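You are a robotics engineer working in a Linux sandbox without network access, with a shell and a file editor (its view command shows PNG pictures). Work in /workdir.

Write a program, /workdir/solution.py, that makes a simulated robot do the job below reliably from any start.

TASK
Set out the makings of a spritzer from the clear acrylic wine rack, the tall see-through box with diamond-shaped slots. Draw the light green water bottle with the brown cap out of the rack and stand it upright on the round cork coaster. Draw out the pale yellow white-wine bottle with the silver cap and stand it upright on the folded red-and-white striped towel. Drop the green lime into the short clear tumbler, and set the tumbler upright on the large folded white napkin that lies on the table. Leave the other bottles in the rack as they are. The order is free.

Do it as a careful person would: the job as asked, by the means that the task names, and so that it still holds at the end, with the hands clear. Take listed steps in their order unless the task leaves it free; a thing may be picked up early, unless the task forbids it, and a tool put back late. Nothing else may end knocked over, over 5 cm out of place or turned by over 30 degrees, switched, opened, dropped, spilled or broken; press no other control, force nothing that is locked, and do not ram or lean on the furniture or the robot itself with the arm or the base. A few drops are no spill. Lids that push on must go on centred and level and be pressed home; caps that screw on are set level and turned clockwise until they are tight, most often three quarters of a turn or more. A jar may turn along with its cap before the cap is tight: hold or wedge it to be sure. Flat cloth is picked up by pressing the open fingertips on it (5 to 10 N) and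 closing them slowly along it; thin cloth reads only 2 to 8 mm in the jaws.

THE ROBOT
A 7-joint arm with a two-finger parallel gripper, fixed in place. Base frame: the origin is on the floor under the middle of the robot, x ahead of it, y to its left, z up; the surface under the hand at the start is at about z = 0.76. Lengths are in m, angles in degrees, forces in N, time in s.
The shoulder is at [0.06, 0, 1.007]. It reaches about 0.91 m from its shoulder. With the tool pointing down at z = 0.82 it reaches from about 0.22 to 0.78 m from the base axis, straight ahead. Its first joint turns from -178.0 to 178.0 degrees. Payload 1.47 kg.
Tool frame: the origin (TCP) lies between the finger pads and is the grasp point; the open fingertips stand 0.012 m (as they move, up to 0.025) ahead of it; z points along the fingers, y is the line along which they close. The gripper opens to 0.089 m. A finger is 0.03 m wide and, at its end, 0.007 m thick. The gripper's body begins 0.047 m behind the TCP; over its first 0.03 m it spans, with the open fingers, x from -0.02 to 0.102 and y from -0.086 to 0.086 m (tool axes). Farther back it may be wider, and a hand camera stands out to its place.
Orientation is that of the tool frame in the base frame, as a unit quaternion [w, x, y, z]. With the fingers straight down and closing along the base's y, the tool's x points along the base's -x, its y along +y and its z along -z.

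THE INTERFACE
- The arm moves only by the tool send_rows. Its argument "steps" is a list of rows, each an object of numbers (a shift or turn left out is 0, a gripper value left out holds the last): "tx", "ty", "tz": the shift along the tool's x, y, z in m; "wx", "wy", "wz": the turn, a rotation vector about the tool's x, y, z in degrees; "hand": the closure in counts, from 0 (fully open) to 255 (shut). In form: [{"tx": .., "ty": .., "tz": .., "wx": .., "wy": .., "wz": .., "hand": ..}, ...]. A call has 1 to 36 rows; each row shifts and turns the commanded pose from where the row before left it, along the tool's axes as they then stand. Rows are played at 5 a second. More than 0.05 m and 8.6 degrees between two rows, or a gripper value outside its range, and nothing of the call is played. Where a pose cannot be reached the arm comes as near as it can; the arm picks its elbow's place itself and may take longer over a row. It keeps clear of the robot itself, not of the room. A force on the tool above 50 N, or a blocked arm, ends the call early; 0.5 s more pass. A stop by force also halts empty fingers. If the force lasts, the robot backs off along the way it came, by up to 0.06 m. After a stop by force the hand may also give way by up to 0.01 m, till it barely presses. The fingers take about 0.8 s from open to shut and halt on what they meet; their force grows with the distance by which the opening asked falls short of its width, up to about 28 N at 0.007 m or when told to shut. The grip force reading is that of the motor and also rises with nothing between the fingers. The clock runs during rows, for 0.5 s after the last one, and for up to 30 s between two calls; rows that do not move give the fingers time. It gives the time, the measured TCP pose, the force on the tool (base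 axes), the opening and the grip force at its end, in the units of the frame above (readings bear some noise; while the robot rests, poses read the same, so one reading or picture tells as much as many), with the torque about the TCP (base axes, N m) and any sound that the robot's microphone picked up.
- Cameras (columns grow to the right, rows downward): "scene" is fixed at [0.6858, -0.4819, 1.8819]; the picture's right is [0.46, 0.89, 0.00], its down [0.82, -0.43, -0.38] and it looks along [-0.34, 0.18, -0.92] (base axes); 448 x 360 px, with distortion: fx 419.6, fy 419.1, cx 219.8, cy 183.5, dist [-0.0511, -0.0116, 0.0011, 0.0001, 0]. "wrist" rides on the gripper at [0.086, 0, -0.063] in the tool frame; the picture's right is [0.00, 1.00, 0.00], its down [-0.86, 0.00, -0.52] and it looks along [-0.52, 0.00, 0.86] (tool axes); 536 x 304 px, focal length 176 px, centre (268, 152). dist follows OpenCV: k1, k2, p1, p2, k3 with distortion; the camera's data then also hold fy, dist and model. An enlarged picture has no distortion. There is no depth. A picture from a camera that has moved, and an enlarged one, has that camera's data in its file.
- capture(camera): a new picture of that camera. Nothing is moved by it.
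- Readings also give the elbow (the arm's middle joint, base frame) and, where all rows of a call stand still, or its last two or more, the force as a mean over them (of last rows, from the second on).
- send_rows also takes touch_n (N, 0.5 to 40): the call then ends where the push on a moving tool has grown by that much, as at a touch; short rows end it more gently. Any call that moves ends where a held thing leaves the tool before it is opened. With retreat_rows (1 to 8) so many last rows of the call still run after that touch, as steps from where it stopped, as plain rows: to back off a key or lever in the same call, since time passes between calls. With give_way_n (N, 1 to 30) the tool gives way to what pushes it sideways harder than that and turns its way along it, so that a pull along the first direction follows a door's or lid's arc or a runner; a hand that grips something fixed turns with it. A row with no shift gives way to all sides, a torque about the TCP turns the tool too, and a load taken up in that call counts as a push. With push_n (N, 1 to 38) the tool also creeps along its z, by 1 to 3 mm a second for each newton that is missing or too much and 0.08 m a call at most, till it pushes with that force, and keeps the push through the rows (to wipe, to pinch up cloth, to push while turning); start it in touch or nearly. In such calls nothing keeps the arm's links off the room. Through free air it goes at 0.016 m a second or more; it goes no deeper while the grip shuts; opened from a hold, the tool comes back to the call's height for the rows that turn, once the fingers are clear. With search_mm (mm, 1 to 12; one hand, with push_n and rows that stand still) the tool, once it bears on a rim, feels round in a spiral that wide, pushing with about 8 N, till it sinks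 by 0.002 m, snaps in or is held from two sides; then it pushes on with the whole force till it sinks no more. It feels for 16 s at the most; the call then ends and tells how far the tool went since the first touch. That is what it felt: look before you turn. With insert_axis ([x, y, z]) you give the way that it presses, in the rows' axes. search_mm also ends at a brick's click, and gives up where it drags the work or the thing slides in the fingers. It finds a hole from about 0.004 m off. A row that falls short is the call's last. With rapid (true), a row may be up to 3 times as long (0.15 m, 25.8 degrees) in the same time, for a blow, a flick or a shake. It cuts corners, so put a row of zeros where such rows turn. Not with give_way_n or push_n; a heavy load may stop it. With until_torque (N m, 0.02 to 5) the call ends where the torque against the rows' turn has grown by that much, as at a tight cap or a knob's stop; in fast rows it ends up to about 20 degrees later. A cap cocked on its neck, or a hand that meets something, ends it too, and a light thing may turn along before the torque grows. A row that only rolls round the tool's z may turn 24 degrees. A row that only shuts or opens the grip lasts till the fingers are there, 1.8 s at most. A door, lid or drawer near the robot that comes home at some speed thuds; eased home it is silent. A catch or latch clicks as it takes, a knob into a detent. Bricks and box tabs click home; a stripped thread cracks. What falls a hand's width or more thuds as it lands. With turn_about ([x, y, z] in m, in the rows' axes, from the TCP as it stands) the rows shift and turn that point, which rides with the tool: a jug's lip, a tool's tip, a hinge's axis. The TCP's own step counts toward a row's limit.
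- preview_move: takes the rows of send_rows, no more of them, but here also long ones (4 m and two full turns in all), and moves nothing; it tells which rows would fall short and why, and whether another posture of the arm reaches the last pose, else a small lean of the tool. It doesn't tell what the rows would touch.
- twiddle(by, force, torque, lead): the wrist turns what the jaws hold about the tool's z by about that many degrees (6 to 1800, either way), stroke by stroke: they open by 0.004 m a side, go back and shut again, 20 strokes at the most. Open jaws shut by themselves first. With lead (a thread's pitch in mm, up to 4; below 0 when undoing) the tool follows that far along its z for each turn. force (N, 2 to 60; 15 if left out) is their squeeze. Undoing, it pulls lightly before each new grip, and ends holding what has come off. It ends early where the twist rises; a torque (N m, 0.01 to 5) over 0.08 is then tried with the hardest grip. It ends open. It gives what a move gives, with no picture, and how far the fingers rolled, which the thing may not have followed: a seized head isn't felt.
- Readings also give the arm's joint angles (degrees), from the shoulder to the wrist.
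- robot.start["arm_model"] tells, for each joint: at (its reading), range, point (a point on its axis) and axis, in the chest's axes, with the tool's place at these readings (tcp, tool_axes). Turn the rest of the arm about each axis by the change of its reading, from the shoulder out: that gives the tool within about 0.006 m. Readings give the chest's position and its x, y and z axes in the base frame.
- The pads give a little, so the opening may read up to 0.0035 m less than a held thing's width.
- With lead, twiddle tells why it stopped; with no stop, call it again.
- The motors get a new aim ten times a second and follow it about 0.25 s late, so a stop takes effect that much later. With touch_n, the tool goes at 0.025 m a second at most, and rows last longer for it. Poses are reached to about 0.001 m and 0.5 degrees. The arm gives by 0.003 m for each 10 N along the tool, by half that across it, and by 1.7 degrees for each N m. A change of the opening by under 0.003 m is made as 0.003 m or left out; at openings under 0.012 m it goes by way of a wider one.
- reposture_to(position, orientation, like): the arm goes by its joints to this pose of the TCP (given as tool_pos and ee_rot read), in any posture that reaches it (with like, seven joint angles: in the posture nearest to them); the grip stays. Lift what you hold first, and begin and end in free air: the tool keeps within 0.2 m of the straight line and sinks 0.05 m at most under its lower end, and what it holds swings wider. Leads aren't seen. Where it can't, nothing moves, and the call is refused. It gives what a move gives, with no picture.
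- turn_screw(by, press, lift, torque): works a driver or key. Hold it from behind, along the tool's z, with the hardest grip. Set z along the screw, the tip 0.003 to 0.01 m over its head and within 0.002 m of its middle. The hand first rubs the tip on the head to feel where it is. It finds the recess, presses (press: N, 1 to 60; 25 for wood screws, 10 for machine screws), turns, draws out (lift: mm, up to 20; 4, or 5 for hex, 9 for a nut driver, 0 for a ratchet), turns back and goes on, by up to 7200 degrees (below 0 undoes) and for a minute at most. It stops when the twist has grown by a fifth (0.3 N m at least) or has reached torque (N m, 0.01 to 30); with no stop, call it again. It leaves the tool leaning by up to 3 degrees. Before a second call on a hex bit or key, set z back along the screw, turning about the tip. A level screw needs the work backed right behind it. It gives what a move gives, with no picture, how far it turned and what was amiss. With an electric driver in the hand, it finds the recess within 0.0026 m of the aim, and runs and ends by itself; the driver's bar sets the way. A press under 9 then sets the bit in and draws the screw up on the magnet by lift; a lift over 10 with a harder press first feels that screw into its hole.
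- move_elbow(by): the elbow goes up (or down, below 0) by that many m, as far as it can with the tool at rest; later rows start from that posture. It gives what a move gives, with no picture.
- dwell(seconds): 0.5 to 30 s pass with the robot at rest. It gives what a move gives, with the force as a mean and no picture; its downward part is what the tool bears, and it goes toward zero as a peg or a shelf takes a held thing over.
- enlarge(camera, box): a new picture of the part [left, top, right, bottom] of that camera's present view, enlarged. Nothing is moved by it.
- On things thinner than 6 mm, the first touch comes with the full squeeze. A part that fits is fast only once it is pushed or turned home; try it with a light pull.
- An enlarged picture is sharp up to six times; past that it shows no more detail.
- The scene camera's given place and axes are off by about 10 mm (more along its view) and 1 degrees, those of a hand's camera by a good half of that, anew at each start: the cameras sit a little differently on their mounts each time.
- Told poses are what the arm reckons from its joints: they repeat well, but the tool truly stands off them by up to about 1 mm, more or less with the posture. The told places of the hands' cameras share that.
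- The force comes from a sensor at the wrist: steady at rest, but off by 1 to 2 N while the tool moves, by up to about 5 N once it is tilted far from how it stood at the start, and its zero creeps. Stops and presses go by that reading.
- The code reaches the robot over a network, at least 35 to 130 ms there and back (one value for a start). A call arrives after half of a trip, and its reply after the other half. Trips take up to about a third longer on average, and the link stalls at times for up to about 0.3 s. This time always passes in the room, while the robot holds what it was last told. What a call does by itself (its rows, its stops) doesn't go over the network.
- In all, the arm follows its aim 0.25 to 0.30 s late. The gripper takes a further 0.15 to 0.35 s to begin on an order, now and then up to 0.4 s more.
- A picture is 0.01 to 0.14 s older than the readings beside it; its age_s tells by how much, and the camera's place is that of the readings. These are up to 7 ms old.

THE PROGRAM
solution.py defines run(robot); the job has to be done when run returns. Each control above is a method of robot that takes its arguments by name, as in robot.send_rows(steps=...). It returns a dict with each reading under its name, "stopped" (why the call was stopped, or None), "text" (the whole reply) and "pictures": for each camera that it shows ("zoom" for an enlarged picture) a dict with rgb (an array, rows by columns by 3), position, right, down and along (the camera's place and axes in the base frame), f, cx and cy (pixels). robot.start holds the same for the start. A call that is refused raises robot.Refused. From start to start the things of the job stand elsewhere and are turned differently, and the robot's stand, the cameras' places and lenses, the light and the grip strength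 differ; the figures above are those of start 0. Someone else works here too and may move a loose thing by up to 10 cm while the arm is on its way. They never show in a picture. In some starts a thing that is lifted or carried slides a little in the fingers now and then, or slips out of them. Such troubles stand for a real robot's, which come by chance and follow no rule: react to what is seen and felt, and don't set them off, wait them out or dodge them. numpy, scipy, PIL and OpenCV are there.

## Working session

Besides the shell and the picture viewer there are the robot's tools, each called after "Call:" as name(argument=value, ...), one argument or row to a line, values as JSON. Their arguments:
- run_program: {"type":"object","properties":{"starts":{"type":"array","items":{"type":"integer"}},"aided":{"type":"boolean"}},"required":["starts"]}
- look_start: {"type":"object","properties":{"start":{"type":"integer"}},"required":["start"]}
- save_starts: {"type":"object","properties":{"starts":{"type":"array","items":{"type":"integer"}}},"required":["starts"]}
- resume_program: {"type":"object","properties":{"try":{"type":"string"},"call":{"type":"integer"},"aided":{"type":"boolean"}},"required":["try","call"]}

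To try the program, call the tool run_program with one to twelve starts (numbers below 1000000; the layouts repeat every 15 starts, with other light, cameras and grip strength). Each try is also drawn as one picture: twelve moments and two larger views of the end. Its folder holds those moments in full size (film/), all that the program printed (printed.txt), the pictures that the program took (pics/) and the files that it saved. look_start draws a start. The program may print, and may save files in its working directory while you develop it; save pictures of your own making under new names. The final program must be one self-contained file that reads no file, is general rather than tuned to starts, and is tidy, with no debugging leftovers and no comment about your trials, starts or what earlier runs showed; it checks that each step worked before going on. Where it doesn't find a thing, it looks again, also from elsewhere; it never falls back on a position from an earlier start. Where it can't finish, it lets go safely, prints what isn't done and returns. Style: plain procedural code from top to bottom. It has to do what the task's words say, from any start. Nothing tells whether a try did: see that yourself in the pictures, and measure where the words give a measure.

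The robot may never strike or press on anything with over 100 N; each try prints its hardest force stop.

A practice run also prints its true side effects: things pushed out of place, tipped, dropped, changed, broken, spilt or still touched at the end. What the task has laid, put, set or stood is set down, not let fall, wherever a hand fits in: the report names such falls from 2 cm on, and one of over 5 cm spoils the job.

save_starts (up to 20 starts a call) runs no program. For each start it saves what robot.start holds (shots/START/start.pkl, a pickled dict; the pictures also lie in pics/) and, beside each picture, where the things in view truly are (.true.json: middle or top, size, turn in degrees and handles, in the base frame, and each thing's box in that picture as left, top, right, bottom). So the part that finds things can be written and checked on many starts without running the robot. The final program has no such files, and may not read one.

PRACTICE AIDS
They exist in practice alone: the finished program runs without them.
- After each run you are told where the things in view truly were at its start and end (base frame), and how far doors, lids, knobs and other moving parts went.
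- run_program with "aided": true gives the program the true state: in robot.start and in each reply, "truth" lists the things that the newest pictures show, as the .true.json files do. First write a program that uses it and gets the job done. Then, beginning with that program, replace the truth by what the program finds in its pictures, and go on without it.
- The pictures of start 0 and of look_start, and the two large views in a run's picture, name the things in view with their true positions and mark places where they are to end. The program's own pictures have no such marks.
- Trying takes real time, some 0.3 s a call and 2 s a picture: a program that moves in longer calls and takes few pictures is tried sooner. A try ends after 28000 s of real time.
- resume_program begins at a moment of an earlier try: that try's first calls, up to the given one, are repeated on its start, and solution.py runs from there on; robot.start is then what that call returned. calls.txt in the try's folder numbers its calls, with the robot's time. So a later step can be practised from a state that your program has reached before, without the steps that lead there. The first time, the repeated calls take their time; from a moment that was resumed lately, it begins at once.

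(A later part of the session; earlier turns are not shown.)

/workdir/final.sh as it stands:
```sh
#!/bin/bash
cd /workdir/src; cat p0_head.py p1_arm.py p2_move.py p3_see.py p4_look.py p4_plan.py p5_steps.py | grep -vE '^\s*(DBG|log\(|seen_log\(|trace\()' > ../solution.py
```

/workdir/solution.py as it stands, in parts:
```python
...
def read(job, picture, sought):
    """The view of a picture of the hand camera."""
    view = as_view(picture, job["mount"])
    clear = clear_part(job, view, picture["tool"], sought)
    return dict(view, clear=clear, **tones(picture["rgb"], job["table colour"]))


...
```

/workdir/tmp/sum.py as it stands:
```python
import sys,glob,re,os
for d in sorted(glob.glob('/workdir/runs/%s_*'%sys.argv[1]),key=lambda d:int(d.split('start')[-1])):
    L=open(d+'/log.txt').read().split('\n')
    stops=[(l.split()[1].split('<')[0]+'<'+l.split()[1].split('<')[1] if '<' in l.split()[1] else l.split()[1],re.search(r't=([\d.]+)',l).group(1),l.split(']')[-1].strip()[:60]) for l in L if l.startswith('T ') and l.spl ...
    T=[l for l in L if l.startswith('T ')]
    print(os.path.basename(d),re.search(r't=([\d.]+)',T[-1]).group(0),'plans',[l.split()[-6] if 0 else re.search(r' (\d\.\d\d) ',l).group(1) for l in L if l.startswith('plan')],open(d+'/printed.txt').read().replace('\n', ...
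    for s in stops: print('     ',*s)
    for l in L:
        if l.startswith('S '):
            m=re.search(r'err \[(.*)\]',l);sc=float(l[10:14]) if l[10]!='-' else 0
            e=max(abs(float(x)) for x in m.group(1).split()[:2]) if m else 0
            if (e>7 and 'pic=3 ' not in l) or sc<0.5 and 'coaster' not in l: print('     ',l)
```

Call:
run_program(
  starts=[251,206,248,216,272,274,231,234,259,270,297,244],
  aided=true,
)

```text
start 251: the program ran to its end; ended at 246 s after 104 calls; force stops 0; side effects: none; picture: runs/035_start251/film.png
truly, at the start (base frame, m): mineral water bottle middle [0.507, -0.69, 1.128], turned 45.0 degrees; coaster middle [0.207, -0.484, 0.763], turned 137.0 degrees; lime middle [0.624, -0.302, 0.783], turned 100.0 degrees; tumbler middle [0.375, -0.13, 0.806], turned 4.0 degrees; folded napkin middle [0.451, -0.359, 0.763], turned -88.0 degrees; white wine bottle middle [0.616, -0.583, 1.128], turned 45.0 degrees; folded tea towel middle [0.125, -0.624, 0.768], turned -135.0 degrees; screw cap middle [0.514, -0.48, 1.127], turned 45.0 degrees; bottle opener middle [0.76, -0.371, 1.247], turned -60.0 degrees
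truly, at the end (base frame, m): mineral water bottle middle [0.209, -0.495, 0.906], turned 48.0 degrees; coaster middle [0.206, -0.485, 0.763], turned 137.0 degrees; lime middle [0.457, -0.357, 0.805], turned 52.0 degrees; tumbler middle [0.451, -0.359, 0.812], turned 5.0 degrees; folded napkin middle [0.451, -0.359, 0.763], turned -88.0 degrees; white wine bottle middle [0.126, -0.626, 0.923], turned -17.0 degrees; folded tea towel middle [0.125, -0.624, 0.766], turned -135.0 degrees; bottle opener middle [0.76, -0.371, 1.247], turned -60.0 degrees; screw cap middle [0.209, -0.495, 1.04], turned 48.0 degrees

start 206: the program ran to its end; ended at 230 s after 105 calls; force stops 0; side effects: none; picture: runs/035_start206/film.png
truly, at the start (base frame, m): mineral water bottle middle [0.507, -0.689, 1.128], turned 45.0 degrees; coaster middle [0.207, -0.484, 0.763], turned 137.0 degrees; lime middle [0.624, -0.302, 0.783], turned 101.0 degrees; tumbler middle [0.375, -0.13, 0.806], turned 5.0 degrees; folded napkin middle [0.451, -0.359, 0.763], turned -88.0 degrees; white wine bottle middle [0.616, -0.583, 1.128], turned 45.0 degrees; folded tea towel middle [0.126, -0.624, 0.768], turned -135.0 degrees; screw cap middle [0.412, -0.595, 1.127], turned 45.0 degrees; foil capsule middle [0.417, -0.6, 0.979], turned 45.0 degrees; wine glass middle [0.212, -0.792, 0.862], turned -135.0 degrees; screw cap middle [0.514, -0.48, 1.127], turned 45.0 degrees; screw cap middle [0.473, -0.547, 0.9], turned 45.0 degrees
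truly, at the end (base frame, m): mineral water bottle middle [0.214, -0.482, 0.906], turned 27.0 degrees; coaster middle [0.206, -0.484, 0.763], turned 137.0 degrees; lime middle [0.446, -0.355, 0.806], turned 122.0 degrees; tumbler middle [0.451, -0.358, 0.812], turned 5.0 degrees; folded napkin middle [0.451, -0.359, 0.763], turned -88.0 degrees; white wine bottle middle [0.127, -0.63, 0.923], turned -20.0 degrees; folded tea towel middle [0.125, -0.624, 0.766], turned -135.0 degrees; screw cap middle [0.214, -0.482, 1.04], turned 27.0 degrees; foil capsule middle [0.417, -0.6, 0.979], turned 45.0 degrees; bottle opener middle [0.76, -0.371, 1.247], turned -60.0 degrees; screw cap middle [0.472, -0.547, 0.9], turned 45.0 degrees; screw cap middle [0.127, -0.63, 1.068], turned -20.0 degrees; bottle stopper middle [0.778, -0.332, 1.009], turned -147.0 degrees; acrylic wine rack middle [0.596, -0.671, 1.072], turned -135.0 degrees; cocktail napkin middle [0.628, -0.646, 1.321], its own corners [[0.626, -0.573, 1.319], [0.624, -0.574, 1.32], [0.624, -0.575, 1.32], [0.626, -0.575, 1.321]], 26% lying open; marble board middle [0.586, -0.689, 1.312], turned -133.0 degrees
truly, parts that move: power and volume knob turns from 0 (shut) to 240 (open) degrees: 0 at the start, 0 to 0 on the way, 0 at the end

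start 248: the program ran to its end; ended at 270 s after 116 calls; force stops 0; side effects: none; picture: runs/035_start248/film.png
truly, at the start (base frame, m): mineral water bottle middle [0.613, -0.725, 1.128], turned 45.0 degrees; coaster middle [0.4, -0.69, 0.763], turned -93.0 degrees; lime middle [0.438, -0.273, 0.783], turned -24.0 degrees; tumbler middle [0.674, -0.118, 0.806], turned 116.0 degrees; folded napkin middle [0.296, -0.497, 0.763], turned -77.0 degrees; white wine bottle middle [0.722, -0.618, 1.128], turned 45.0 degrees; folded tea towel middle [0.231, -0.66, 0.772], turned -135.0 degrees; screw cap middle [0.62, -0.516, 1.127], turned 45.0 degrees; screw cap middle [0.518, -0.63, 1.127], turned 45.0 degrees; foil capsule middle [0.523, -0.635, 0.979], turned 45.0 degrees
truly, at the end (base frame, m): mineral water bottle middle [0.396, -0.691, 0.906], turned 85.0 degrees; coaster middle [0.401, -0.69, 0.763], turned -93.0 degrees; lime middle [0.297, -0.501, 0.803], turned -26.0 degrees; tumbler middle [0.296, -0.496, 0.812], turned 118.0 degrees; folded napkin middle [0.296, -0.497, 0.763], turned -77.0 degrees; white wine bottle middle [0.241, -0.666, 0.926], turned -12.0 degrees; folded tea towel middle [0.231, -0.659, 0.77], turned -135.0 degrees; screw cap middle [0.241, -0.672, 1.071], turned -12.0 degrees; screw cap middle [0.396, -0.691, 1.04], turned 85.0 degrees; foil capsule middle [0.523, -0.635, 0.979], turned 45.0 degrees; wine glass middle [0.318, -0.827, 0.862], turned -135.0 degrees; screw cap middle [0.578, -0.582, 0.9], turned 45.0 degrees; black-labelled wine bottle middle [0.612, -0.724, 0.979], turned 45.0 degrees; marble board middle [0.692, -0.724, 1.312], turned -133.0 degrees; acrylic wine rack middle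 [0.703, -0.706, 1.072], turned -135.0 degrees

start 216: the program ran to its end; ended at 225 s after 105 calls; force stops 0; side effects: none; picture: runs/035_start216/film.png
truly, at the start (base frame, m): mineral water bottle middle [0.683, -0.654, 1.128], turned 45.0 degrees; coaster middle [0.504, -0.535, 0.763], turned -160.0 degrees; lime middle [0.746, -0.227, 0.783], turned -80.0 degrees; tumbler middle [0.565, -0.091, 0.806], turned -84.0 degrees; folded napkin middle [0.389, -0.211, 0.763], turned 2.0 degrees; white wine bottle middle [0.793, -0.547, 1.128], turned 45.0 degrees; folded tea towel middle [0.302, -0.589, 0.768], turned -135.0 degrees; screw cap middle [0.691, -0.445, 1.127], turned 45.0 degrees
truly, at the end (base frame, m): mineral water bottle middle [0.503, -0.539, 0.906], turned 128.0 degrees; coaster middle [0.505, -0.535, 0.763], turned -159.0 degrees; lime middle [0.396, -0.206, 0.804], turned -97.0 degrees; tumbler middle [0.39, -0.21, 0.812], turned -66.0 degrees; folded napkin middle [0.389, -0.211, 0.763], turned 2.0 degrees; white wine bottle middle [0.294, -0.586, 0.923], turned 9.0 degrees; folded tea towel middle [0.303, -0.589, 0.766], turned -135.0 degrees
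truly, parts that move: power and volume knob turns from 0 (shut) to 240 (open) degrees: 0 at the start, 0 to 0 on the way, 0 at the end

start 272: the program ran to its end; ended at 246 s after 110 calls; force stops 0; side effects: none; picture: runs/035_start272/film.png
truly, at the start (base frame, m): mineral water bottle middle [0.542, -0.654, 1.128], turned 45.0 degrees; coaster middle [0.377, -0.405, 0.763], turned -137.0 degrees; lime middle [0.58, -0.372, 0.783], turned -174.0 degrees; tumbler middle [0.387, -0.013, 0.806], turned 160.0 degrees; folded napkin middle [0.252, -0.235, 0.763], turned 138.0 degrees; white wine bottle middle [0.652, -0.547, 1.128], turned 45.0 degrees; folded tea towel middle [0.161, -0.589, 0.768], turned -135.0 degrees
truly, at the end (base frame, m): mineral water bottle middle [0.379, -0.404, 0.906], turned 47.0 degrees; coaster middle [0.377, -0.405, 0.763], turned -137.0 degrees; lime middle [0.253, -0.24, 0.806], turned -111.0 degrees; tumbler middle [0.252, -0.234, 0.812], turned 164.0 degrees; folded napkin middle [0.252, -0.235, 0.763], turned 138.0 degrees; white wine bottle middle [0.154, -0.587, 0.923], turned 10.0 degrees; folded tea towel middle [0.161, -0.589, 0.766], turned -135.0 degrees; screw cap middle [0.379, -0.404, 1.04], turned 47.0 degrees; bottle opener middle [0.796, -0.336, 1.247], turned -60.0 degrees

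start 274: the program ran to its end; ended at 236 s after 102 calls; force stops 0; side effects: none; picture: runs/035_start274/film.png
truly, at the start (base frame, m): mineral water bottle middle [0.683, -0.654, 1.128], turned 45.0 degrees; coaster middle [0.239, -0.348, 0.763], turned -73.0 degrees; lime middle [0.723, -0.303, 0.783], turned 99.0 degrees; tumbler middle [0.735, -0.119, 0.806], turned 137.0 degrees; folded napkin middle [0.545, -0.375, 0.763], turned -85.0 degrees; white wine bottle middle [0.793, -0.547, 1.128], turned 45.0 degrees; folded tea towel middle [0.302, -0.589, 0.768], turned -135.0 degrees
truly, at the end (base frame, m): mineral water bottle middle [0.239, -0.351, 0.906], turned 45.0 degrees; coaster middle [0.239, -0.348, 0.763], turned -73.0 degrees; lime middle [0.543, -0.371, 0.802], turned 98.0 degrees; tumbler middle [0.544, -0.374, 0.812], turned 137.0 degrees; folded napkin middle [0.545, -0.375, 0.763], turned -85.0 degrees; white wine bottle middle [0.301, -0.588, 0.923], turned 4.0 degrees; folded tea towel middle [0.302, -0.589, 0.766], turned -135.0 degrees; screw cap middle [0.239, -0.351, 1.04], turned 45.0 degrees

start 231: the program ran to its end; ended at 235 s after 104 calls; force stops 0; side effects: none; picture: runs/035_start231/film.png
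truly, at the start (base frame, m): mineral water bottle middle [0.683, -0.654, 1.128], turned 45.0 degrees; coaster middle [0.504, -0.535, 0.763], turned -160.0 degrees; lime middle [0.746, -0.227, 0.783], turned -80.0 degrees; tumbler middle [0.565, -0.091, 0.806], turned -84.0 degrees; folded napkin middle [0.389, -0.211, 0.763], turned 2.0 degrees; white wine bottle middle [0.793, -0.547, 1.128], turned 45.0 degrees; folded tea towel middle [0.302, -0.589, 0.768], turned -135.0 degrees
truly, at the end (base frame, m): mineral water bottle middle [0.511, -0.538, 0.906], turned 121.0 degrees; coaster middle [0.503, -0.535, 0.763], turned -160.0 degrees; lime middle [0.383, -0.21, 0.802], turned -77.0 degrees; tumbler middle [0.389, -0.211, 0.812], turned -66.0 degrees; folded napkin middle [0.389, -0.211, 0.763], turned 2.0 degrees; white wine bottle middle [0.303, -0.586, 0.923], turned 0.0 degrees; folded tea towel middle [0.302, -0.589, 0.766], turned -135.0 degrees; screw cap middle [0.511, -0.538, 1.04], turned 121.0 degrees; screw cap middle [0.303, -0.586, 1.068], turned 0.0 degrees; foil capsule middle [0.594, -0.564, 0.979], turned 45.0 degrees

start 234: the program ran to its end; ended at 244 s after 106 calls; force stops 0; side effects: none; picture: runs/035_start234/film.png
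truly, at the start (base frame, m): mineral water bottle middle [0.648, -0.619, 1.128], turned 45.0 degrees; coaster middle [0.241, -0.415, 0.763], turned -11.0 degrees; lime middle [0.656, -0.283, 0.783], turned -2.0 degrees; tumbler middle [0.688, -0.046, 0.806], turned 14.0 degrees; folded napkin middle [0.402, -0.172, 0.763], turned 95.0 degrees; white wine bottle middle [0.758, -0.512, 1.128], turned 45.0 degrees; folded tea towel middle [0.267, -0.554, 0.771], turned -135.0 degrees
truly, at the end (base frame, m): mineral water bottle middle [0.235, -0.406, 0.906], turned 46.0 degrees; coaster middle [0.241, -0.415, 0.763], turned -11.0 degrees; lime middle [0.404, -0.181, 0.802], turned 8.0 degrees; tumbler middle [0.402, -0.173, 0.812], turned 34.0 degrees; folded napkin middle [0.402, -0.172, 0.763], turned 95.0 degrees; white wine bottle middle [0.262, -0.571, 0.925], turned 5.0 degrees; folded tea towel middle [0.267, -0.553, 0.769], turned -135.0 degrees; screw cap middle [0.235, -0.406, 1.04], turned 46.0 degrees

start 259: the program ran to its end; ended at 244 s after 104 calls; force stops 0; side effects: none; picture: runs/035_start259/film.png
truly, at the start (base frame, m): mineral water bottle middle [0.683, -0.654, 1.128], turned 45.0 degrees; coaster middle [0.239, -0.348, 0.763], turned -73.0 degrees; lime middle [0.723, -0.303, 0.783], turned 99.0 degrees; tumbler middle [0.735, -0.119, 0.806], turned 137.0 degrees; folded napkin middle [0.544, -0.375, 0.763], turned -85.0 degrees; white wine bottle middle [0.793, -0.548, 1.128], turned 45.0 degrees; folded tea towel middle [0.302, -0.589, 0.768], turned -135.0 degrees
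truly, at the end (base frame, m): mineral water bottle middle [0.237, -0.348, 0.906], turned -13.0 degrees; coaster middle [0.239, -0.348, 0.763], turned -73.0 degrees; lime middle [0.542, -0.371, 0.805], turned 108.0 degrees; tumbler middle [0.544, -0.375, 0.812], turned 137.0 degrees; folded napkin middle [0.544, -0.375, 0.763], turned -85.0 degrees; white wine bottle middle [0.296, -0.588, 0.923], turned 3.0 degrees; folded tea towel middle [0.302, -0.589, 0.766], turned -135.0 degrees; screw cap middle [0.237, -0.348, 1.04], turned -13.0 degrees

start 270: the program ran to its end; ended at 243 s after 114 calls; force stops 0; side effects: none; picture: runs/035_start270/film.png
truly, at the start (base frame, m): mineral water bottle middle [0.613, -0.654, 1.128], turned 45.0 degrees; coaster middle [0.484, -0.302, 0.763], turned 50.0 degrees; lime middle [0.646, -0.335, 0.783], turned 84.0 degrees; tumbler middle [0.546, -0.106, 0.806], turned 64.0 degrees; folded napkin middle [0.248, -0.342, 0.763], turned 165.0 degrees; white wine bottle middle [0.722, -0.547, 1.128], turned 45.0 degrees; folded tea towel middle [0.232, -0.589, 0.768], turned -135.0 degrees; screw cap middle [0.62, -0.445, 1.127], turned 45.0 degrees; screw cap middle [0.518, -0.559, 1.127], turned 45.0 degrees; screw cap middle [0.579, -0.512, 0.9], turned 45.0 degrees; foil capsule middle [0.523, -0.565, 0.979], turned 45.0 degrees
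truly, at the end (base frame, m): mineral water bottle middle [0.482, -0.306, 0.906], turned 46.0 degrees; coaster middle [0.485, -0.301, 0.763], turned 50.0 degrees; lime middle [0.251, -0.336, 0.803], turned 103.0 degrees; tumbler middle [0.25, -0.341, 0.812], turned 68.0 degrees; folded napkin middle [0.248, -0.342, 0.763], turned 165.0 degrees; white wine bottle middle [0.232, -0.581, 0.923], turned 1.0 degrees; folded tea towel middle [0.232, -0.589, 0.766], turned -135.0 degrees; screw cap middle [0.482, -0.306, 1.04], turned 46.0 degrees; foil capsule middle [0.523, -0.564, 0.979], turned 45.0 degrees
Setback: the jaws missed the tumbler.

start 297: the program ran to its end; ended at 232 s after 105 calls; force stops 0; side effects: none; picture: runs/035_start297/film.png
truly, at the start (base frame, m): mineral water bottle middle [0.507, -0.689, 1.128], turned 45.0 degrees; coaster middle [0.052, -0.539, 0.763], turned 153.0 degrees; lime middle [0.446, -0.308, 0.783], turned 95.0 degrees; tumbler middle [0.45, -0.064, 0.806], turned 40.0 degrees; folded napkin middle [0.198, -0.281, 0.763], turned -81.0 degrees; white wine bottle middle [0.616, -0.583, 1.128], turned 45.0 degrees; folded tea towel middle [0.126, -0.624, 0.772], turned -135.0 degrees
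truly, at the end (base frame, m): mineral water bottle middle [0.047, -0.531, 0.906], turned 7.0 degrees; coaster middle [0.052, -0.538, 0.763], turned 153.0 degrees; lime middle [0.207, -0.278, 0.802], turned 109.0 degrees; tumbler middle [0.198, -0.28, 0.812], turned 120.0 degrees; folded napkin middle [0.198, -0.281, 0.763], turned -81.0 degrees; white wine bottle middle [0.138, -0.643, 0.925], turned -15.0 degrees; folded tea towel middle [0.125, -0.624, 0.769], turned -135.0 degrees; bottle opener middle [0.76, -0.371, 1.247], turned -60.0 degrees; bottle stopper middle [0.778, -0.332, 1.009], turned -147.0 degrees; foil capsule middle [0.417, -0.6, 0.979], turned 45.0 degrees; screw cap middle [0.472, -0.547, 0.9], turned 45.0 degrees

start 244: the program ran to its end; ended at 251 s after 113 calls; force stops 0; side effects: none; picture: runs/035_start244/film.png
truly, at the start (base frame, m): mineral water bottle middle [0.683, -0.654, 1.128], turned 45.0 degrees; coaster middle [0.239, -0.348, 0.763], turned -73.0 degrees; lime middle [0.723, -0.303, 0.783], turned 99.0 degrees; tumbler middle [0.735, -0.119, 0.806], turned 137.0 degrees; folded napkin middle [0.545, -0.375, 0.763], turned -85.0 degrees; white wine bottle middle [0.793, -0.547, 1.128], turned 45.0 degrees; folded tea towel middle [0.302, -0.589, 0.768], turned -135.0 degrees; screw cap middle [0.589, -0.559, 1.127], turned 45.0 degrees; foil capsule middle [0.594, -0.565, 0.979], turned 45.0 degrees; screw cap middle [0.691, -0.445, 1.127], turned 45.0 degrees
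truly, at the end (base frame, m): mineral water bottle middle [0.236, -0.339, 0.906], turned 46.0 degrees; coaster middle [0.24, -0.349, 0.763], turned -74.0 degrees; lime middle [0.551, -0.372, 0.805], turned 94.0 degrees; tumbler middle [0.545, -0.375, 0.812], turned 133.0 degrees; folded napkin middle [0.545, -0.375, 0.763], turned -85.0 degrees; white wine bottle middle [0.304, -0.583, 0.923], turned 4.0 degrees; folded tea towel middle [0.302, -0.589, 0.766], turned -135.0 degrees; screw cap middle [0.236, -0.339, 1.04], turned 46.0 degrees
```

```bash
cd /workdir; python tmp/sum.py 030
```

```text
(no output)
```

```bash
cd /workdir; python tmp/sum.py 035; for s in 251 206 248 216 272 274 231 234 259 270 297 244; do echo -n "$s: "; grep -h "^rack" runs/035_start$s/log.txt | awk '{printf "%.2f ", $2}'; grep -h "^S " runs/035_start$s/log.txt | awk '/pic=[36] /{printf "%s=%s ", substr($0,3,3), substr($0,11,4)}'; echo; done
```

```text
035_start206 t=229.4 plans ['1.00', '0.36', '0.60', '0.54'] 
035_start216 t=225.0 plans ['0.98', '0.95', '0.59', '0.69'] 
035_start231 t=234.6 plans ['0.98', '0.95', '0.61', '0.60'] 
035_start234 t=243.7 plans ['0.98', '1.00', '0.56', '0.89'] 
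035_start244 t=250.5 plans ['0.94', '1.00', '0.95', '0.58', '0.41'] 
      S tumbler 0.64 n=1 pic=8 [ 0.71  -0.128  0.76 ] err [12. 27.  0.]
      S towel   0.43 n=1 pic=20 [ 0.302 -0.593  0.76 ] err [ 2. -3.  0.]
      S coaster 0.20 n=1 pic=25 [ 0.233 -0.342  0.76 ] err [-8.  0.  0.]
035_start248 t=269.8 plans ['1.00', '1.00', '1.00', '0.65', '0.61'] 
      S water b 0.00 n=3 pic=29 [ 0.343 -0.663  1.05 ] err [-57. -18.  -0.]
035_start251 t=245.3 plans ['0.75', '0.31', '0.58', '1.00'] 
      S lime    0.94 n=3 pic=25 [ 0.463 -0.352  0.779] err [ 0.  8. 14.]
035_start259 t=243.9 plans ['0.94', '0.85', '0.60', '0.50'] 
      S towel   0.60 n=1 pic=17 [ 0.297 -0.595  0.76 ] err [ 0. -8.  0.]
      S tumbler 0.46 n=3 pic=26 [ 0.543 -0.374  0.767] err [-2. -0.  1.]
035_start270 t=243.0 plans ['1.00', '1.00', '0.55', '0.57', '0.94'] Setback: the jaws missed the tumbler. 
      S coaster 0.06 n=1 pic=24 [ 0.491 -0.31   0.76 ] err [11. -1.  0.]
035_start272 t=246.2 plans ['1.00', '1.00', '0.36', '0.54', '0.53'] 
      S coaster 0.08 n=1 pic=25 [ 0.38  -0.413  0.76 ] err [ 8. -4.  0.]
035_start274 t=236.0 plans ['0.94', '0.92', '0.61', '0.86'] 
035_start297 t=229.9 plans ['0.83', '1.00', '0.58', '0.46'] 
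251: 0.77 coa=0.77 nap=0.75 tow=0.75 nap=0.93 coa=0.93 tum=0.76 lim=0.85 wat=0.64 whi=0.59 
206: 0.71 coa=0.78 nap=0.75 tow=0.76 nap=0.91 coa=0.93 tum=0.54 lim=0.83 wat=0.78 whi=0.59 
248: 0.69 coa=0.64 nap=0.54 tow=0.73 nap=0.78 coa=0.94 tum=0.58 lim=0.80 wat=0.68 whi=0.62 
216: 0.69 coa=0.78 nap=0.61 tow=0.75 nap=0.82 coa=0.94 tum=0.73 lim=0.85 wat=0.76 whi=0.72 
272: 0.74 coa=0.78 nap=0.71 tow=0.74 nap=0.88 coa=0.93 tum=0.73 lim=0.83 wat=0.76 whi=0.61 
274: 0.71 coa=0.78 nap=0.61 tow=0.74 nap=0.92 coa=0.94 tum=0.58 lim=0.85 wat=0.72 whi=0.74 
231: 0.66 coa=0.77 nap=0.59 tow=0.75 nap=0.77 coa=0.93 tum=0.64 lim=0.84 wat=0.75 whi=0.59 
234: 0.72 coa=0.74 nap=0.66 tow=0.74 nap=0.84 coa=0.89 tum=0.71 lim=0.80 wat=0.71 whi=0.66 
259: 0.72 coa=0.78 nap=0.76 tow=0.74 nap=0.91 coa=0.93 tum=0.64 lim=0.85 wat=0.80 whi=0.59 
270: 0.75 coa=0.74 nap=0.66 tow=0.73 nap=0.87 coa=0.93 tum=0.57 lim=0.85 wat=0.67 whi=0.72 
297: 0.77 coa=0.57 nap=0.72 tow=0.75 nap=0.89 coa=0.73 tum=0.63 lim=0.84 wat=0.66 whi=0.62 
244: 0.83 coa=0.79 nap=0.71 tow=0.71 nap=0.90 coa=0.94 tum=0.68 lim=0.85 wat=0.80 whi=0.61 
```

```bash
cd /workdir; grep "" runs/035_start270/log.txt | sed -n '/plan tumbler/,$p' | head -12 | cut -c1-200; echo; grep "" runs/035_start244/log.txt | sed -n '/plan tumbler/,$p' | head -9 | cut -c1-130
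```

```text
plan tumbler 1.00 [0] promise 1.00 seed 7
T run_path<travel<approach           t=43.5 p=[ 0.51   -0.096   0.9372] dp=[0.3 0.9 0.8] dr=[-0.1  0.   0.3] F=[-0.3, -0.2, 0.7] T=[0.04, 0.0, 0.01] w=0.0887 g=0.1 q=[-9, -12, -3, 142, 0, 30, -1]  
S tumbler 0.81 n=1 pic=7 [ 0.546 -0.106  0.76 ] err [-0. -0.  0.]
T run_path<move<approach             t=44.8 p=[ 0.5206 -0.1011  0.9039] dp=[-0.1  0.   0.4] dr=[-0.   0.1 -0.1] F=[0.0, -0.3, 1.1] T=[0.06, 0.04, 0.02] w=0.0887 g=0.0 q=[-9, -6, -3, 142, 0, 24, -2]  
S tumbler 0.86 n=1 pic=8 [ 0.547 -0.105  0.76 ] err [-2. -4.  0.]
T run_path<pick_up<deliver           t=48.7 p=[ 0.5473 -0.1051  0.8337] dp=[0.5 0.4 0.7] dr=[-0.1 -0.  -0.2] F=[-0.4, -0.2, 1.0] T=[0.04, -0.01, 0.02] w=0.0887 g=0.1 q=[-9, 8, -3, 139, 3, 12, -3]  
T set_jaws<pick_up<deliver           t=50.7 p=[ 0.5473 -0.1056  0.834 ] dp=[ 0.5 -0.1  1. ] dr=[ 0.  -0.1  0.1] F=[0.1, -0.2, 0.8] T=[0.04, 0.05, 0.01] w=0.0 g=19.7 q=[-9, 8, -3, 140, 4, 12, -4]  
T set_jaws<withdraw<pick_up          t=52.9 p=[ 0.5472 -0.1056  0.8338] dp=[ 0.4 -0.1  0.8] dr=[ 0.1 -0.  -0. ] F=[-0.2, -0.3, 0.7] T=[0.05, 0.01, 0.02] w=0.0887 g=0.0 q=[-9, 8, -3, 140, 4, 12, -4]  
T run_path<move<withdraw             t=54.9 p=[ 0.5133 -0.0986  0.9285] dp=[0.1 0.4 1.5] dr=[-0.1 -0.1 -0. ] F=[0.0, 0.0, 0.9] T=[0.02, 0.04, 0.0] w=0.0887 g=0.0 q=[-9, -10, -3, 142, 0, 28, -2]  
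S tumbler 0.64 n=1 pic=9 [ 0.611 -0.092  0.76 ] err [-0.  1.  0.]
plan tumbler 1.00 [0] promise 1.00 seed 8
T run_path<travel<approach           t=57.5 p=[ 0.5739 -0.0861  0.9377] dp=[-0.1  0.5  1.3] dr=[0.1 0.  0.1] F=[-0.2, -0.3, 0.8] T=[0.04, 0.0, 0.02] w=0.0887 g=0.0 q=[-8, 0, -2, 130, 1, 31, -2]  

plan tumbler 0.94 [0] promise 1.00 seed 7
T run_path<travel<approach           t=54.7 p=[ 0.696  -0.1134  0.9359] dp=[ 0.4 -1.  -0.5] dr=[-0.3  0.  -0.2] F=[-0.3, 0.0, 0.2]
S tumbler 0.85 n=1 pic=7 [ 0.735 -0.119  0.76 ] err [-0. -0.  0.]
T run_path<move<approach             t=56.2 p=[ 0.7097 -0.1162  0.9036] dp=[ 0.2 -1.3  0.1] dr=[-0.3 -0.1 -0.2] F=[0.1, -0.1, 0.5]
S tumbler 0.64 n=1 pic=8 [ 0.71  -0.128  0.76 ] err [12. 27.  0.]
T run_path<move<approach             t=57.7 p=[ 0.698  -0.1138  0.9361] dp=[ 0.3 -0.8 -0.3] dr=[-0.3 -0.1 -0.2] F=[-0.4, 0.2, 0.4]
S tumbler 0.66 n=1 pic=9 [ 0.642 -0.156  0.76 ] err [-1. -1.  0.]
plan tumbler 1.00 [0] promise 1.00 seed 8
T run_path<travel<approach           t=60.8 p=[ 0.6053 -0.1475  0.9357] dp=[ 0.  -0.4 -0.7] dr=[-0.3 -0.1 -0. ] F=[0.0, -0.1, 0.4]
```

```bash
cd /workdir; ./final.sh; cp -r src tmp/src_ctx5b; cp solution.py tmp/final_a.py; python -c "import ast;ast.parse(open('solution.py').read())"; grep -nE "truth|open\(|pickle|DBG|\blog\(|trace|start [0-9]" solution.py; awk 'length>120' solution.py; md5sum solution.py
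```

```text
471:    red, green, blue = np.moveaxis(np.log((rgb + 4.0) / (table + 4)), -1, 0)
473:            "white": np.clip(np.log(255 / table[1]), 0.2, 0.4)}
0239c66a894d3603088d69d5c7c2ffe1  solution.py
```

Call:
run_program(
  starts=[1000,1001,1002,1003,1004,1005,1006,1007,1008,1009,1010,1011],
)

```text
start 1000: the program ran to its end; ended at 236 s after 104 calls; force stops 0; side effects: none; picture: runs/036_start1000/film.png
truly, at the start (base frame, m): mineral water bottle middle [0.896, 0.07, 1.128], turned 90.0 degrees; coaster middle [0.727, -0.058, 0.763], turned -33.0 degrees; lime middle [0.518, 0.528, 0.783], turned 171.0 degrees; tumbler middle [0.617, 0.276, 0.806], turned 36.0 degrees; folded napkin middle [0.4, 0.12, 0.763], turned -42.0 degrees; white wine bottle middle [0.898, 0.223, 1.128], turned 90.0 degrees; folded tea towel middle [0.58, -0.153, 0.768], turned -90.0 degrees; screw cap middle [0.762, 0.07, 1.127], turned 90.0 degrees; foil capsule middle [0.769, 0.07, 0.979], turned 90.0 degrees; screw cap middle [0.753, 0.223, 1.127], turned 90.0 degrees; screw cap middle [0.771, 0.147, 0.9], turned 90.0 degrees
truly, at the end (base frame, m): mineral water bottle middle [0.732, -0.063, 0.906], turned 110.0 degrees; coaster middle [0.726, -0.058, 0.763], turned -33.0 degrees; lime middle [0.402, 0.128, 0.803], turned 176.0 degrees; tumbler middle [0.401, 0.12, 0.812], turned -23.0 degrees; folded napkin middle [0.4, 0.12, 0.763], turned -42.0 degrees; white wine bottle middle [0.58, -0.149, 0.923], turned 85.0 degrees; folded tea towel middle [0.58, -0.153, 0.766], turned -90.0 degrees

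start 1001: the program ran to its end; ended at 237 s after 104 calls; force stops 0; side effects: none; picture: runs/036_start1001/film.png
truly, at the start (base frame, m): mineral water bottle middle [0.507, -0.689, 1.128], turned 45.0 degrees; coaster middle [0.207, -0.484, 0.763], turned 137.0 degrees; lime middle [0.624, -0.302, 0.783], turned 101.0 degrees; tumbler middle [0.375, -0.13, 0.806], turned 5.0 degrees; folded napkin middle [0.451, -0.359, 0.763], turned -88.0 degrees; white wine bottle middle [0.616, -0.583, 1.128], turned 45.0 degrees; folded tea towel middle [0.126, -0.624, 0.768], turned -135.0 degrees; screw cap middle [0.412, -0.595, 1.127], turned 45.0 degrees; foil capsule middle [0.417, -0.6, 0.979], turned 45.0 degrees; screw cap middle [0.514, -0.48, 1.127], turned 45.0 degrees; wine glass middle [0.212, -0.792, 0.862], turned -135.0 degrees; screw cap middle [0.473, -0.547, 0.9], turned 45.0 degrees
truly, at the end (base frame, m): mineral water bottle middle [0.205, -0.49, 0.906], turned 46.0 degrees; coaster middle [0.208, -0.484, 0.763], turned 137.0 degrees; lime middle [0.45, -0.354, 0.806], turned 126.0 degrees; tumbler middle [0.453, -0.358, 0.812], turned 5.0 degrees; folded napkin middle [0.451, -0.359, 0.763], turned -88.0 degrees; white wine bottle middle [0.128, -0.62, 0.923], turned -14.0 degrees; folded tea towel middle [0.125, -0.624, 0.766], turned -135.0 degrees; screw cap middle [0.205, -0.49, 1.04], turned 46.0 degrees; foil capsule middle [0.417, -0.6, 0.979], turned 45.0 degrees; screw cap middle [0.472, -0.547, 0.9], turned 45.0 degrees

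start 1002: the program ran to its end; ended at 235 s after 110 calls; force stops 0; side effects: none; picture: runs/036_start1002/film.png
truly, at the start (base frame, m): mineral water bottle middle [0.507, -0.69, 1.128], turned 45.0 degrees; coaster middle [0.052, -0.539, 0.763], turned 153.0 degrees; lime middle [0.445, -0.308, 0.783], turned 95.0 degrees; tumbler middle [0.45, -0.064, 0.806], turned 40.0 degrees; folded napkin middle [0.198, -0.281, 0.763], turned -81.0 degrees; white wine bottle middle [0.616, -0.583, 1.128], turned 45.0 degrees; folded tea towel middle [0.126, -0.624, 0.772], turned -135.0 degrees; screw cap middle [0.514, -0.48, 1.127], turned 45.0 degrees; bottle opener middle [0.76, -0.371, 1.247], turned -60.0 degrees; screw cap middle [0.412, -0.595, 1.127], turned 45.0 degrees; bottle stopper middle [0.778, -0.332, 1.009], turned -147.0 degrees; screw cap middle [0.472, -0.547, 0.9], turned 45.0 degrees; foil capsule middle [0.417, -0.6, 0.979], turned 45.0 degrees
truly, at the end (base frame, m): mineral water bottle middle [0.036, -0.543, 0.906], turned 46.0 degrees; coaster middle [0.052, -0.538, 0.763], turned 153.0 degrees; lime middle [0.19, -0.279, 0.803], turned 87.0 degrees; tumbler middle [0.199, -0.279, 0.812], turned 105.0 degrees; folded napkin middle [0.198, -0.281, 0.763], turned -81.0 degrees; white wine bottle middle [0.131, -0.64, 0.925], turned -13.0 degrees; folded tea towel middle [0.125, -0.624, 0.769], turned -135.0 degrees; bottle opener middle [0.76, -0.371, 1.247], turned -60.0 degrees; foil capsule middle [0.417, -0.6, 0.979], turned 45.0 degrees; screw cap middle [0.472, -0.547, 0.9], turned 45.0 degrees

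start 1003: the program ran to its end; ended at 240 s after 102 calls; force stops 0; side effects: none; picture: runs/036_start1003/film.png
truly, at the start (base frame, m): mineral water bottle middle [0.613, -0.654, 1.128], turned 45.0 degrees; coaster middle [0.455, -0.52, 0.763], turned 35.0 degrees; lime middle [0.755, -0.251, 0.783], turned -53.0 degrees; tumbler middle [0.515, -0.005, 0.806], turned -140.0 degrees; folded napkin middle [0.385, -0.24, 0.763], turned 22.0 degrees; white wine bottle middle [0.722, -0.547, 1.128], turned 45.0 degrees; folded tea towel middle [0.232, -0.589, 0.768], turned -135.0 degrees; screw cap middle [0.62, -0.445, 1.127], turned 45.0 degrees
truly, at the end (base frame, m): mineral water bottle middle [0.451, -0.509, 0.906], turned 5.0 degrees; coaster middle [0.455, -0.522, 0.763], turned 35.0 degrees; lime middle [0.39, -0.251, 0.806], turned 76.0 degrees; tumbler middle [0.388, -0.241, 0.812], turned -140.0 degrees; folded napkin middle [0.385, -0.24, 0.763], turned 22.0 degrees; white wine bottle middle [0.23, -0.593, 0.923], turned 4.0 degrees; folded tea towel middle [0.232, -0.589, 0.766], turned -135.0 degrees; bottle opener middle [0.866, -0.336, 1.247], turned -60.0 degrees

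start 1004: the program ran to its end; ended at 248 s after 108 calls; force stops 0; side effects: none; picture: runs/036_start1004/film.png
truly, at the start (base frame, m): mineral water bottle middle [0.613, -0.583, 1.128], turned 45.0 degrees; coaster middle [0.184, -0.376, 0.763], turned -47.0 degrees; lime middle [0.629, -0.076, 0.783], turned 157.0 degrees; tumbler middle [0.519, -0.027, 0.806], turned 120.0 degrees; folded napkin middle [0.331, -0.283, 0.763], turned 133.0 degrees; white wine bottle middle [0.722, -0.477, 1.128], turned 45.0 degrees; folded tea towel middle [0.231, -0.518, 0.768], turned -135.0 degrees; screw cap middle [0.62, -0.374, 1.127], turned 45.0 degrees; screw cap middle [0.518, -0.489, 1.127], turned 45.0 degrees; foil capsule middle [0.523, -0.494, 0.979], turned 45.0 degrees; screw cap middle [0.578, -0.441, 0.9], turned 45.0 degrees
truly, at the end (base frame, m): mineral water bottle middle [0.182, -0.378, 0.906], turned 47.0 degrees; coaster middle [0.184, -0.377, 0.763], turned -47.0 degrees; lime middle [0.333, -0.286, 0.802], turned 163.0 degrees; tumbler middle [0.337, -0.286, 0.812], turned 121.0 degrees; folded napkin middle [0.331, -0.283, 0.763], turned 133.0 degrees; white wine bottle middle [0.231, -0.524, 0.923], turned 21.0 degrees; folded tea towel middle [0.232, -0.519, 0.766], turned -135.0 degrees; screw cap middle [0.182, -0.378, 1.04], turned 47.0 degrees; screw cap middle [0.231, -0.524, 1.068], turned 21.0 degrees

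start 1005: the program ran to its end; ended at 228 s after 104 calls; force stops 0; side effects: none; picture: runs/036_start1005/film.png
truly, at the start (base frame, m): mineral water bottle middle [0.613, -0.654, 1.128], turned 45.0 degrees; coaster middle [0.484, -0.302, 0.763], turned 50.0 degrees; lime middle [0.646, -0.335, 0.783], turned 84.0 degrees; tumbler middle [0.546, -0.106, 0.806], turned 64.0 degrees; folded napkin middle [0.248, -0.342, 0.763], turned 165.0 degrees; white wine bottle middle [0.722, -0.547, 1.128], turned 45.0 degrees; folded tea towel middle [0.232, -0.589, 0.768], turned -135.0 degrees; screw cap middle [0.518, -0.559, 1.127], turned 45.0 degrees
truly, at the end (base frame, m): mineral water bottle middle [0.479, -0.309, 0.906], turned 47.0 degrees; coaster middle [0.485, -0.302, 0.763], turned 50.0 degrees; lime middle [0.252, -0.345, 0.803], turned 87.0 degrees; tumbler middle [0.252, -0.342, 0.812], turned 66.0 degrees; folded napkin middle [0.248, -0.342, 0.763], turned 165.0 degrees; white wine bottle middle [0.232, -0.586, 0.923], turned 3.0 degrees; folded tea towel middle [0.232, -0.589, 0.766], turned -135.0 degrees; screw cap middle [0.479, -0.309, 1.04], turned 47.0 degrees; foil capsule middle [0.523, -0.564, 0.979], turned 45.0 degrees; screw cap middle [0.578, -0.512, 0.9], turned 45.0 degrees; screw cap middle [0.232, -0.586, 1.068], turned 3.0 degrees

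start 1006: the program ran to its end; ended at 226 s after 104 calls; force stops 0; side effects: none; picture: runs/036_start1006/film.png
truly, at the start (base frame, m): mineral water bottle middle [0.613, -0.725, 1.128], turned 45.0 degrees; coaster middle [0.199, -0.44, 0.763], turned -27.0 degrees; lime middle [0.722, -0.319, 0.783], turned -72.0 degrees; tumbler middle [0.634, -0.423, 0.806], turned 25.0 degrees; folded napkin middle [0.401, -0.271, 0.763], turned 160.0 degrees; white wine bottle middle [0.722, -0.618, 1.128], turned 45.0 degrees; folded tea towel middle [0.232, -0.659, 0.768], turned -135.0 degrees; screw cap middle [0.62, -0.516, 1.127], turned 45.0 degrees; screw cap middle [0.518, -0.63, 1.127], turned 45.0 degrees; foil capsule middle [0.523, -0.635, 0.979], turned 45.0 degrees
truly, at the end (base frame, m): mineral water bottle middle [0.196, -0.442, 0.906], turned 7.0 degrees; coaster middle [0.199, -0.44, 0.763], turned -27.0 degrees; lime middle [0.394, -0.271, 0.803], turned -62.0 degrees; tumbler middle [0.402, -0.271, 0.812], turned 25.0 degrees; folded napkin middle [0.401, -0.271, 0.763], turned 160.0 degrees; white wine bottle middle [0.234, -0.663, 0.923], turned -16.0 degrees; folded tea towel middle [0.231, -0.66, 0.766], turned -135.0 degrees; screw cap middle [0.196, -0.442, 1.04], turned 7.0 degrees

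start 1007: the program ran to its end; ended at 236 s after 107 calls; force stops 0; side effects: none; picture: runs/036_start1007/film.png
truly, at the start (base frame, m): mineral water bottle middle [0.542, -0.654, 1.128], turned 45.0 degrees; coaster middle [0.377, -0.405, 0.763], turned -137.0 degrees; lime middle [0.58, -0.372, 0.783], turned -174.0 degrees; tumbler middle [0.387, -0.013, 0.806], turned 160.0 degrees; folded napkin middle [0.252, -0.235, 0.763], turned 138.0 degrees; white wine bottle middle [0.652, -0.547, 1.128], turned 45.0 degrees; folded tea towel middle [0.161, -0.589, 0.768], turned -135.0 degrees; screw cap middle [0.447, -0.559, 1.127], turned 45.0 degrees
truly, at the end (base frame, m): mineral water bottle middle [0.372, -0.398, 0.906], turned 46.0 degrees; coaster middle [0.378, -0.406, 0.763], turned -137.0 degrees; lime middle [0.253, -0.241, 0.806], turned -116.0 degrees; tumbler middle [0.253, -0.235, 0.812], turned 160.0 degrees; folded napkin middle [0.252, -0.235, 0.763], turned 138.0 degrees; white wine bottle middle [0.166, -0.587, 0.923], turned 7.0 degrees; folded tea towel middle [0.161, -0.589, 0.766], turned -135.0 degrees; screw cap middle [0.372, -0.398, 1.04], turned 46.0 degrees; bottle opener middle [0.796, -0.336, 1.247], turned -60.0 degrees

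start 1008: the program ran to its end; ended at 241 s after 105 calls; force stops 0; side effects: none; picture: runs/036_start1008/film.png
truly, at the start (base frame, m): mineral water bottle middle [0.613, -0.654, 1.128], turned 45.0 degrees; coaster middle [0.4, -0.489, 0.763], turned 38.0 degrees; lime middle [0.68, -0.206, 0.783], turned -91.0 degrees; tumbler middle [0.573, -0.105, 0.806], turned -96.0 degrees; folded napkin middle [0.439, -0.25, 0.763], turned -113.0 degrees; white wine bottle middle [0.722, -0.547, 1.128], turned 45.0 degrees; folded tea towel middle [0.232, -0.589, 0.768], turned -135.0 degrees
truly, at the end (base frame, m): mineral water bottle middle [0.398, -0.479, 0.906], turned 25.0 degrees; coaster middle [0.4, -0.49, 0.763], turned 38.0 degrees; lime middle [0.432, -0.25, 0.802], turned -79.0 degrees; tumbler middle [0.44, -0.249, 0.812], turned -96.0 degrees; folded napkin middle [0.439, -0.25, 0.763], turned -113.0 degrees; white wine bottle middle [0.231, -0.586, 0.923], turned -3.0 degrees; folded tea towel middle [0.231, -0.589, 0.766], turned -135.0 degrees; screw cap middle [0.398, -0.479, 1.04], turned 25.0 degrees; foil capsule middle [0.523, -0.564, 0.979], turned 45.0 degrees

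start 1009: the program ran to its end; ended at 240 s after 104 calls; force stops 0; side effects: none; picture: runs/036_start1009/film.png
truly, at the start (base frame, m): mineral water bottle middle [0.683, -0.654, 1.128], turned 45.0 degrees; coaster middle [0.239, -0.348, 0.763], turned -73.0 degrees; lime middle [0.723, -0.303, 0.783], turned 99.0 degrees; tumbler middle [0.735, -0.119, 0.806], turned 137.0 degrees; folded napkin middle [0.545, -0.375, 0.763], turned -85.0 degrees; white wine bottle middle [0.793, -0.547, 1.128], turned 45.0 degrees; folded tea towel middle [0.302, -0.589, 0.768], turned -135.0 degrees
truly, at the end (base frame, m): mineral water bottle middle [0.237, -0.347, 0.906], turned 44.0 degrees; coaster middle [0.24, -0.347, 0.763], turned -73.0 degrees; lime middle [0.544, -0.37, 0.803], turned 105.0 degrees; tumbler middle [0.544, -0.374, 0.812], turned 137.0 degrees; folded napkin middle [0.545, -0.375, 0.763], turned -85.0 degrees; white wine bottle middle [0.302, -0.588, 0.923], turned 4.0 degrees; folded tea towel middle [0.302, -0.589, 0.766], turned -135.0 degrees; screw cap middle [0.237, -0.347, 1.04], turned 44.0 degrees

start 1010: the program ran to its end; ended at 234 s after 104 calls; force stops 0; side effects: none; picture: runs/036_start1010/film.png
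truly, at the start (base frame, m): mineral water bottle middle [0.507, -0.689, 1.128], turned 45.0 degrees; coaster middle [0.383, -0.54, 0.763], turned 172.0 degrees; lime middle [0.506, -0.316, 0.783], turned 59.0 degrees; tumbler middle [0.606, -0.054, 0.806], turned 75.0 degrees; folded napkin middle [0.207, -0.322, 0.763], turned 60.0 degrees; white wine bottle middle [0.616, -0.583, 1.128], turned 45.0 degrees; folded tea towel middle [0.126, -0.624, 0.768], turned -135.0 degrees; screw cap middle [0.514, -0.48, 1.127], turned 45.0 degrees; screw cap middle [0.412, -0.595, 1.127], turned 45.0 degrees; foil capsule middle [0.417, -0.6, 0.979], turned 45.0 degrees; screw cap middle [0.473, -0.547, 0.9], turned 45.0 degrees; acrylic wine rack middle [0.597, -0.671, 1.072], turned -135.0 degrees; booklet middle [0.668, -0.486, 0.855], turned -45.0 degrees; wine list middle [0.663, -0.503, 0.855], its own corners [[0.599, -0.438, 0.764], [0.727, -0.566, 0.764], [0.729, -0.565, 0.946], [0.601, -0.436, 0.946]], 4% lying open; booklet middle [0.681, -0.481, 0.855], turned -45.0 degrees; black-labelled wine bottle middle [0.506, -0.689, 0.979], turned 45.0 degrees
truly, at the end (base frame, m): mineral water bottle middle [0.379, -0.539, 0.906], turned 87.0 degrees; coaster middle [0.383, -0.541, 0.763], turned 172.0 degrees; lime middle [0.21, -0.328, 0.802], turned 56.0 degrees; tumbler middle [0.206, -0.322, 0.812], turned 132.0 degrees; folded napkin middle [0.207, -0.322, 0.763], turned 60.0 degrees; white wine bottle middle [0.123, -0.62, 0.923], turned -11.0 degrees; folded tea towel middle [0.126, -0.624, 0.766], turned -135.0 degrees; bottle opener middle [0.76, -0.371, 1.247], turned -60.0 degrees; wooden block sign middle [0.891, -0.212, 1.265], turned -131.0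 degrees
truly, parts that move: power and volume knob turns from 0 (shut) to 240 (open) degrees: 0 at the start, 0 to 0 on the way, 0 at the end

start 1011: the program ran to its end; ended at 270 s after 135 calls; force stops 0; side effects: none; picture: runs/036_start1011/film.png
truly, at the start (base frame, m): mineral water bottle middle [0.683, -0.654, 1.128], turned 45.0 degrees; coaster middle [0.504, -0.535, 0.763], turned -160.0 degrees; lime middle [0.746, -0.227, 0.783], turned -80.0 degrees; tumbler middle [0.565, -0.091, 0.806], turned -84.0 degrees; folded napkin middle [0.389, -0.211, 0.763], turned 2.0 degrees; white wine bottle middle [0.793, -0.547, 1.128], turned 45.0 degrees; folded tea towel middle [0.302, -0.589, 0.768], turned -135.0 degrees
truly, at the end (base frame, m): mineral water bottle middle [0.506, -0.533, 0.906], turned 128.0 degrees; coaster middle [0.506, -0.536, 0.763], turned -160.0 degrees; lime middle [0.394, -0.206, 0.802], turned -74.0 degrees; tumbler middle [0.389, -0.21, 0.812], turned -66.0 degrees; folded napkin middle [0.389, -0.211, 0.763], turned 2.0 degrees; white wine bottle middle [0.301, -0.589, 0.923], turned 6.0 degrees; folded tea towel middle [0.302, -0.589, 0.766], turned -135.0 degrees; screw cap middle [0.506, -0.533, 1.04], turned 128.0 degrees
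Setback: the water bottle ended beside its place.
```

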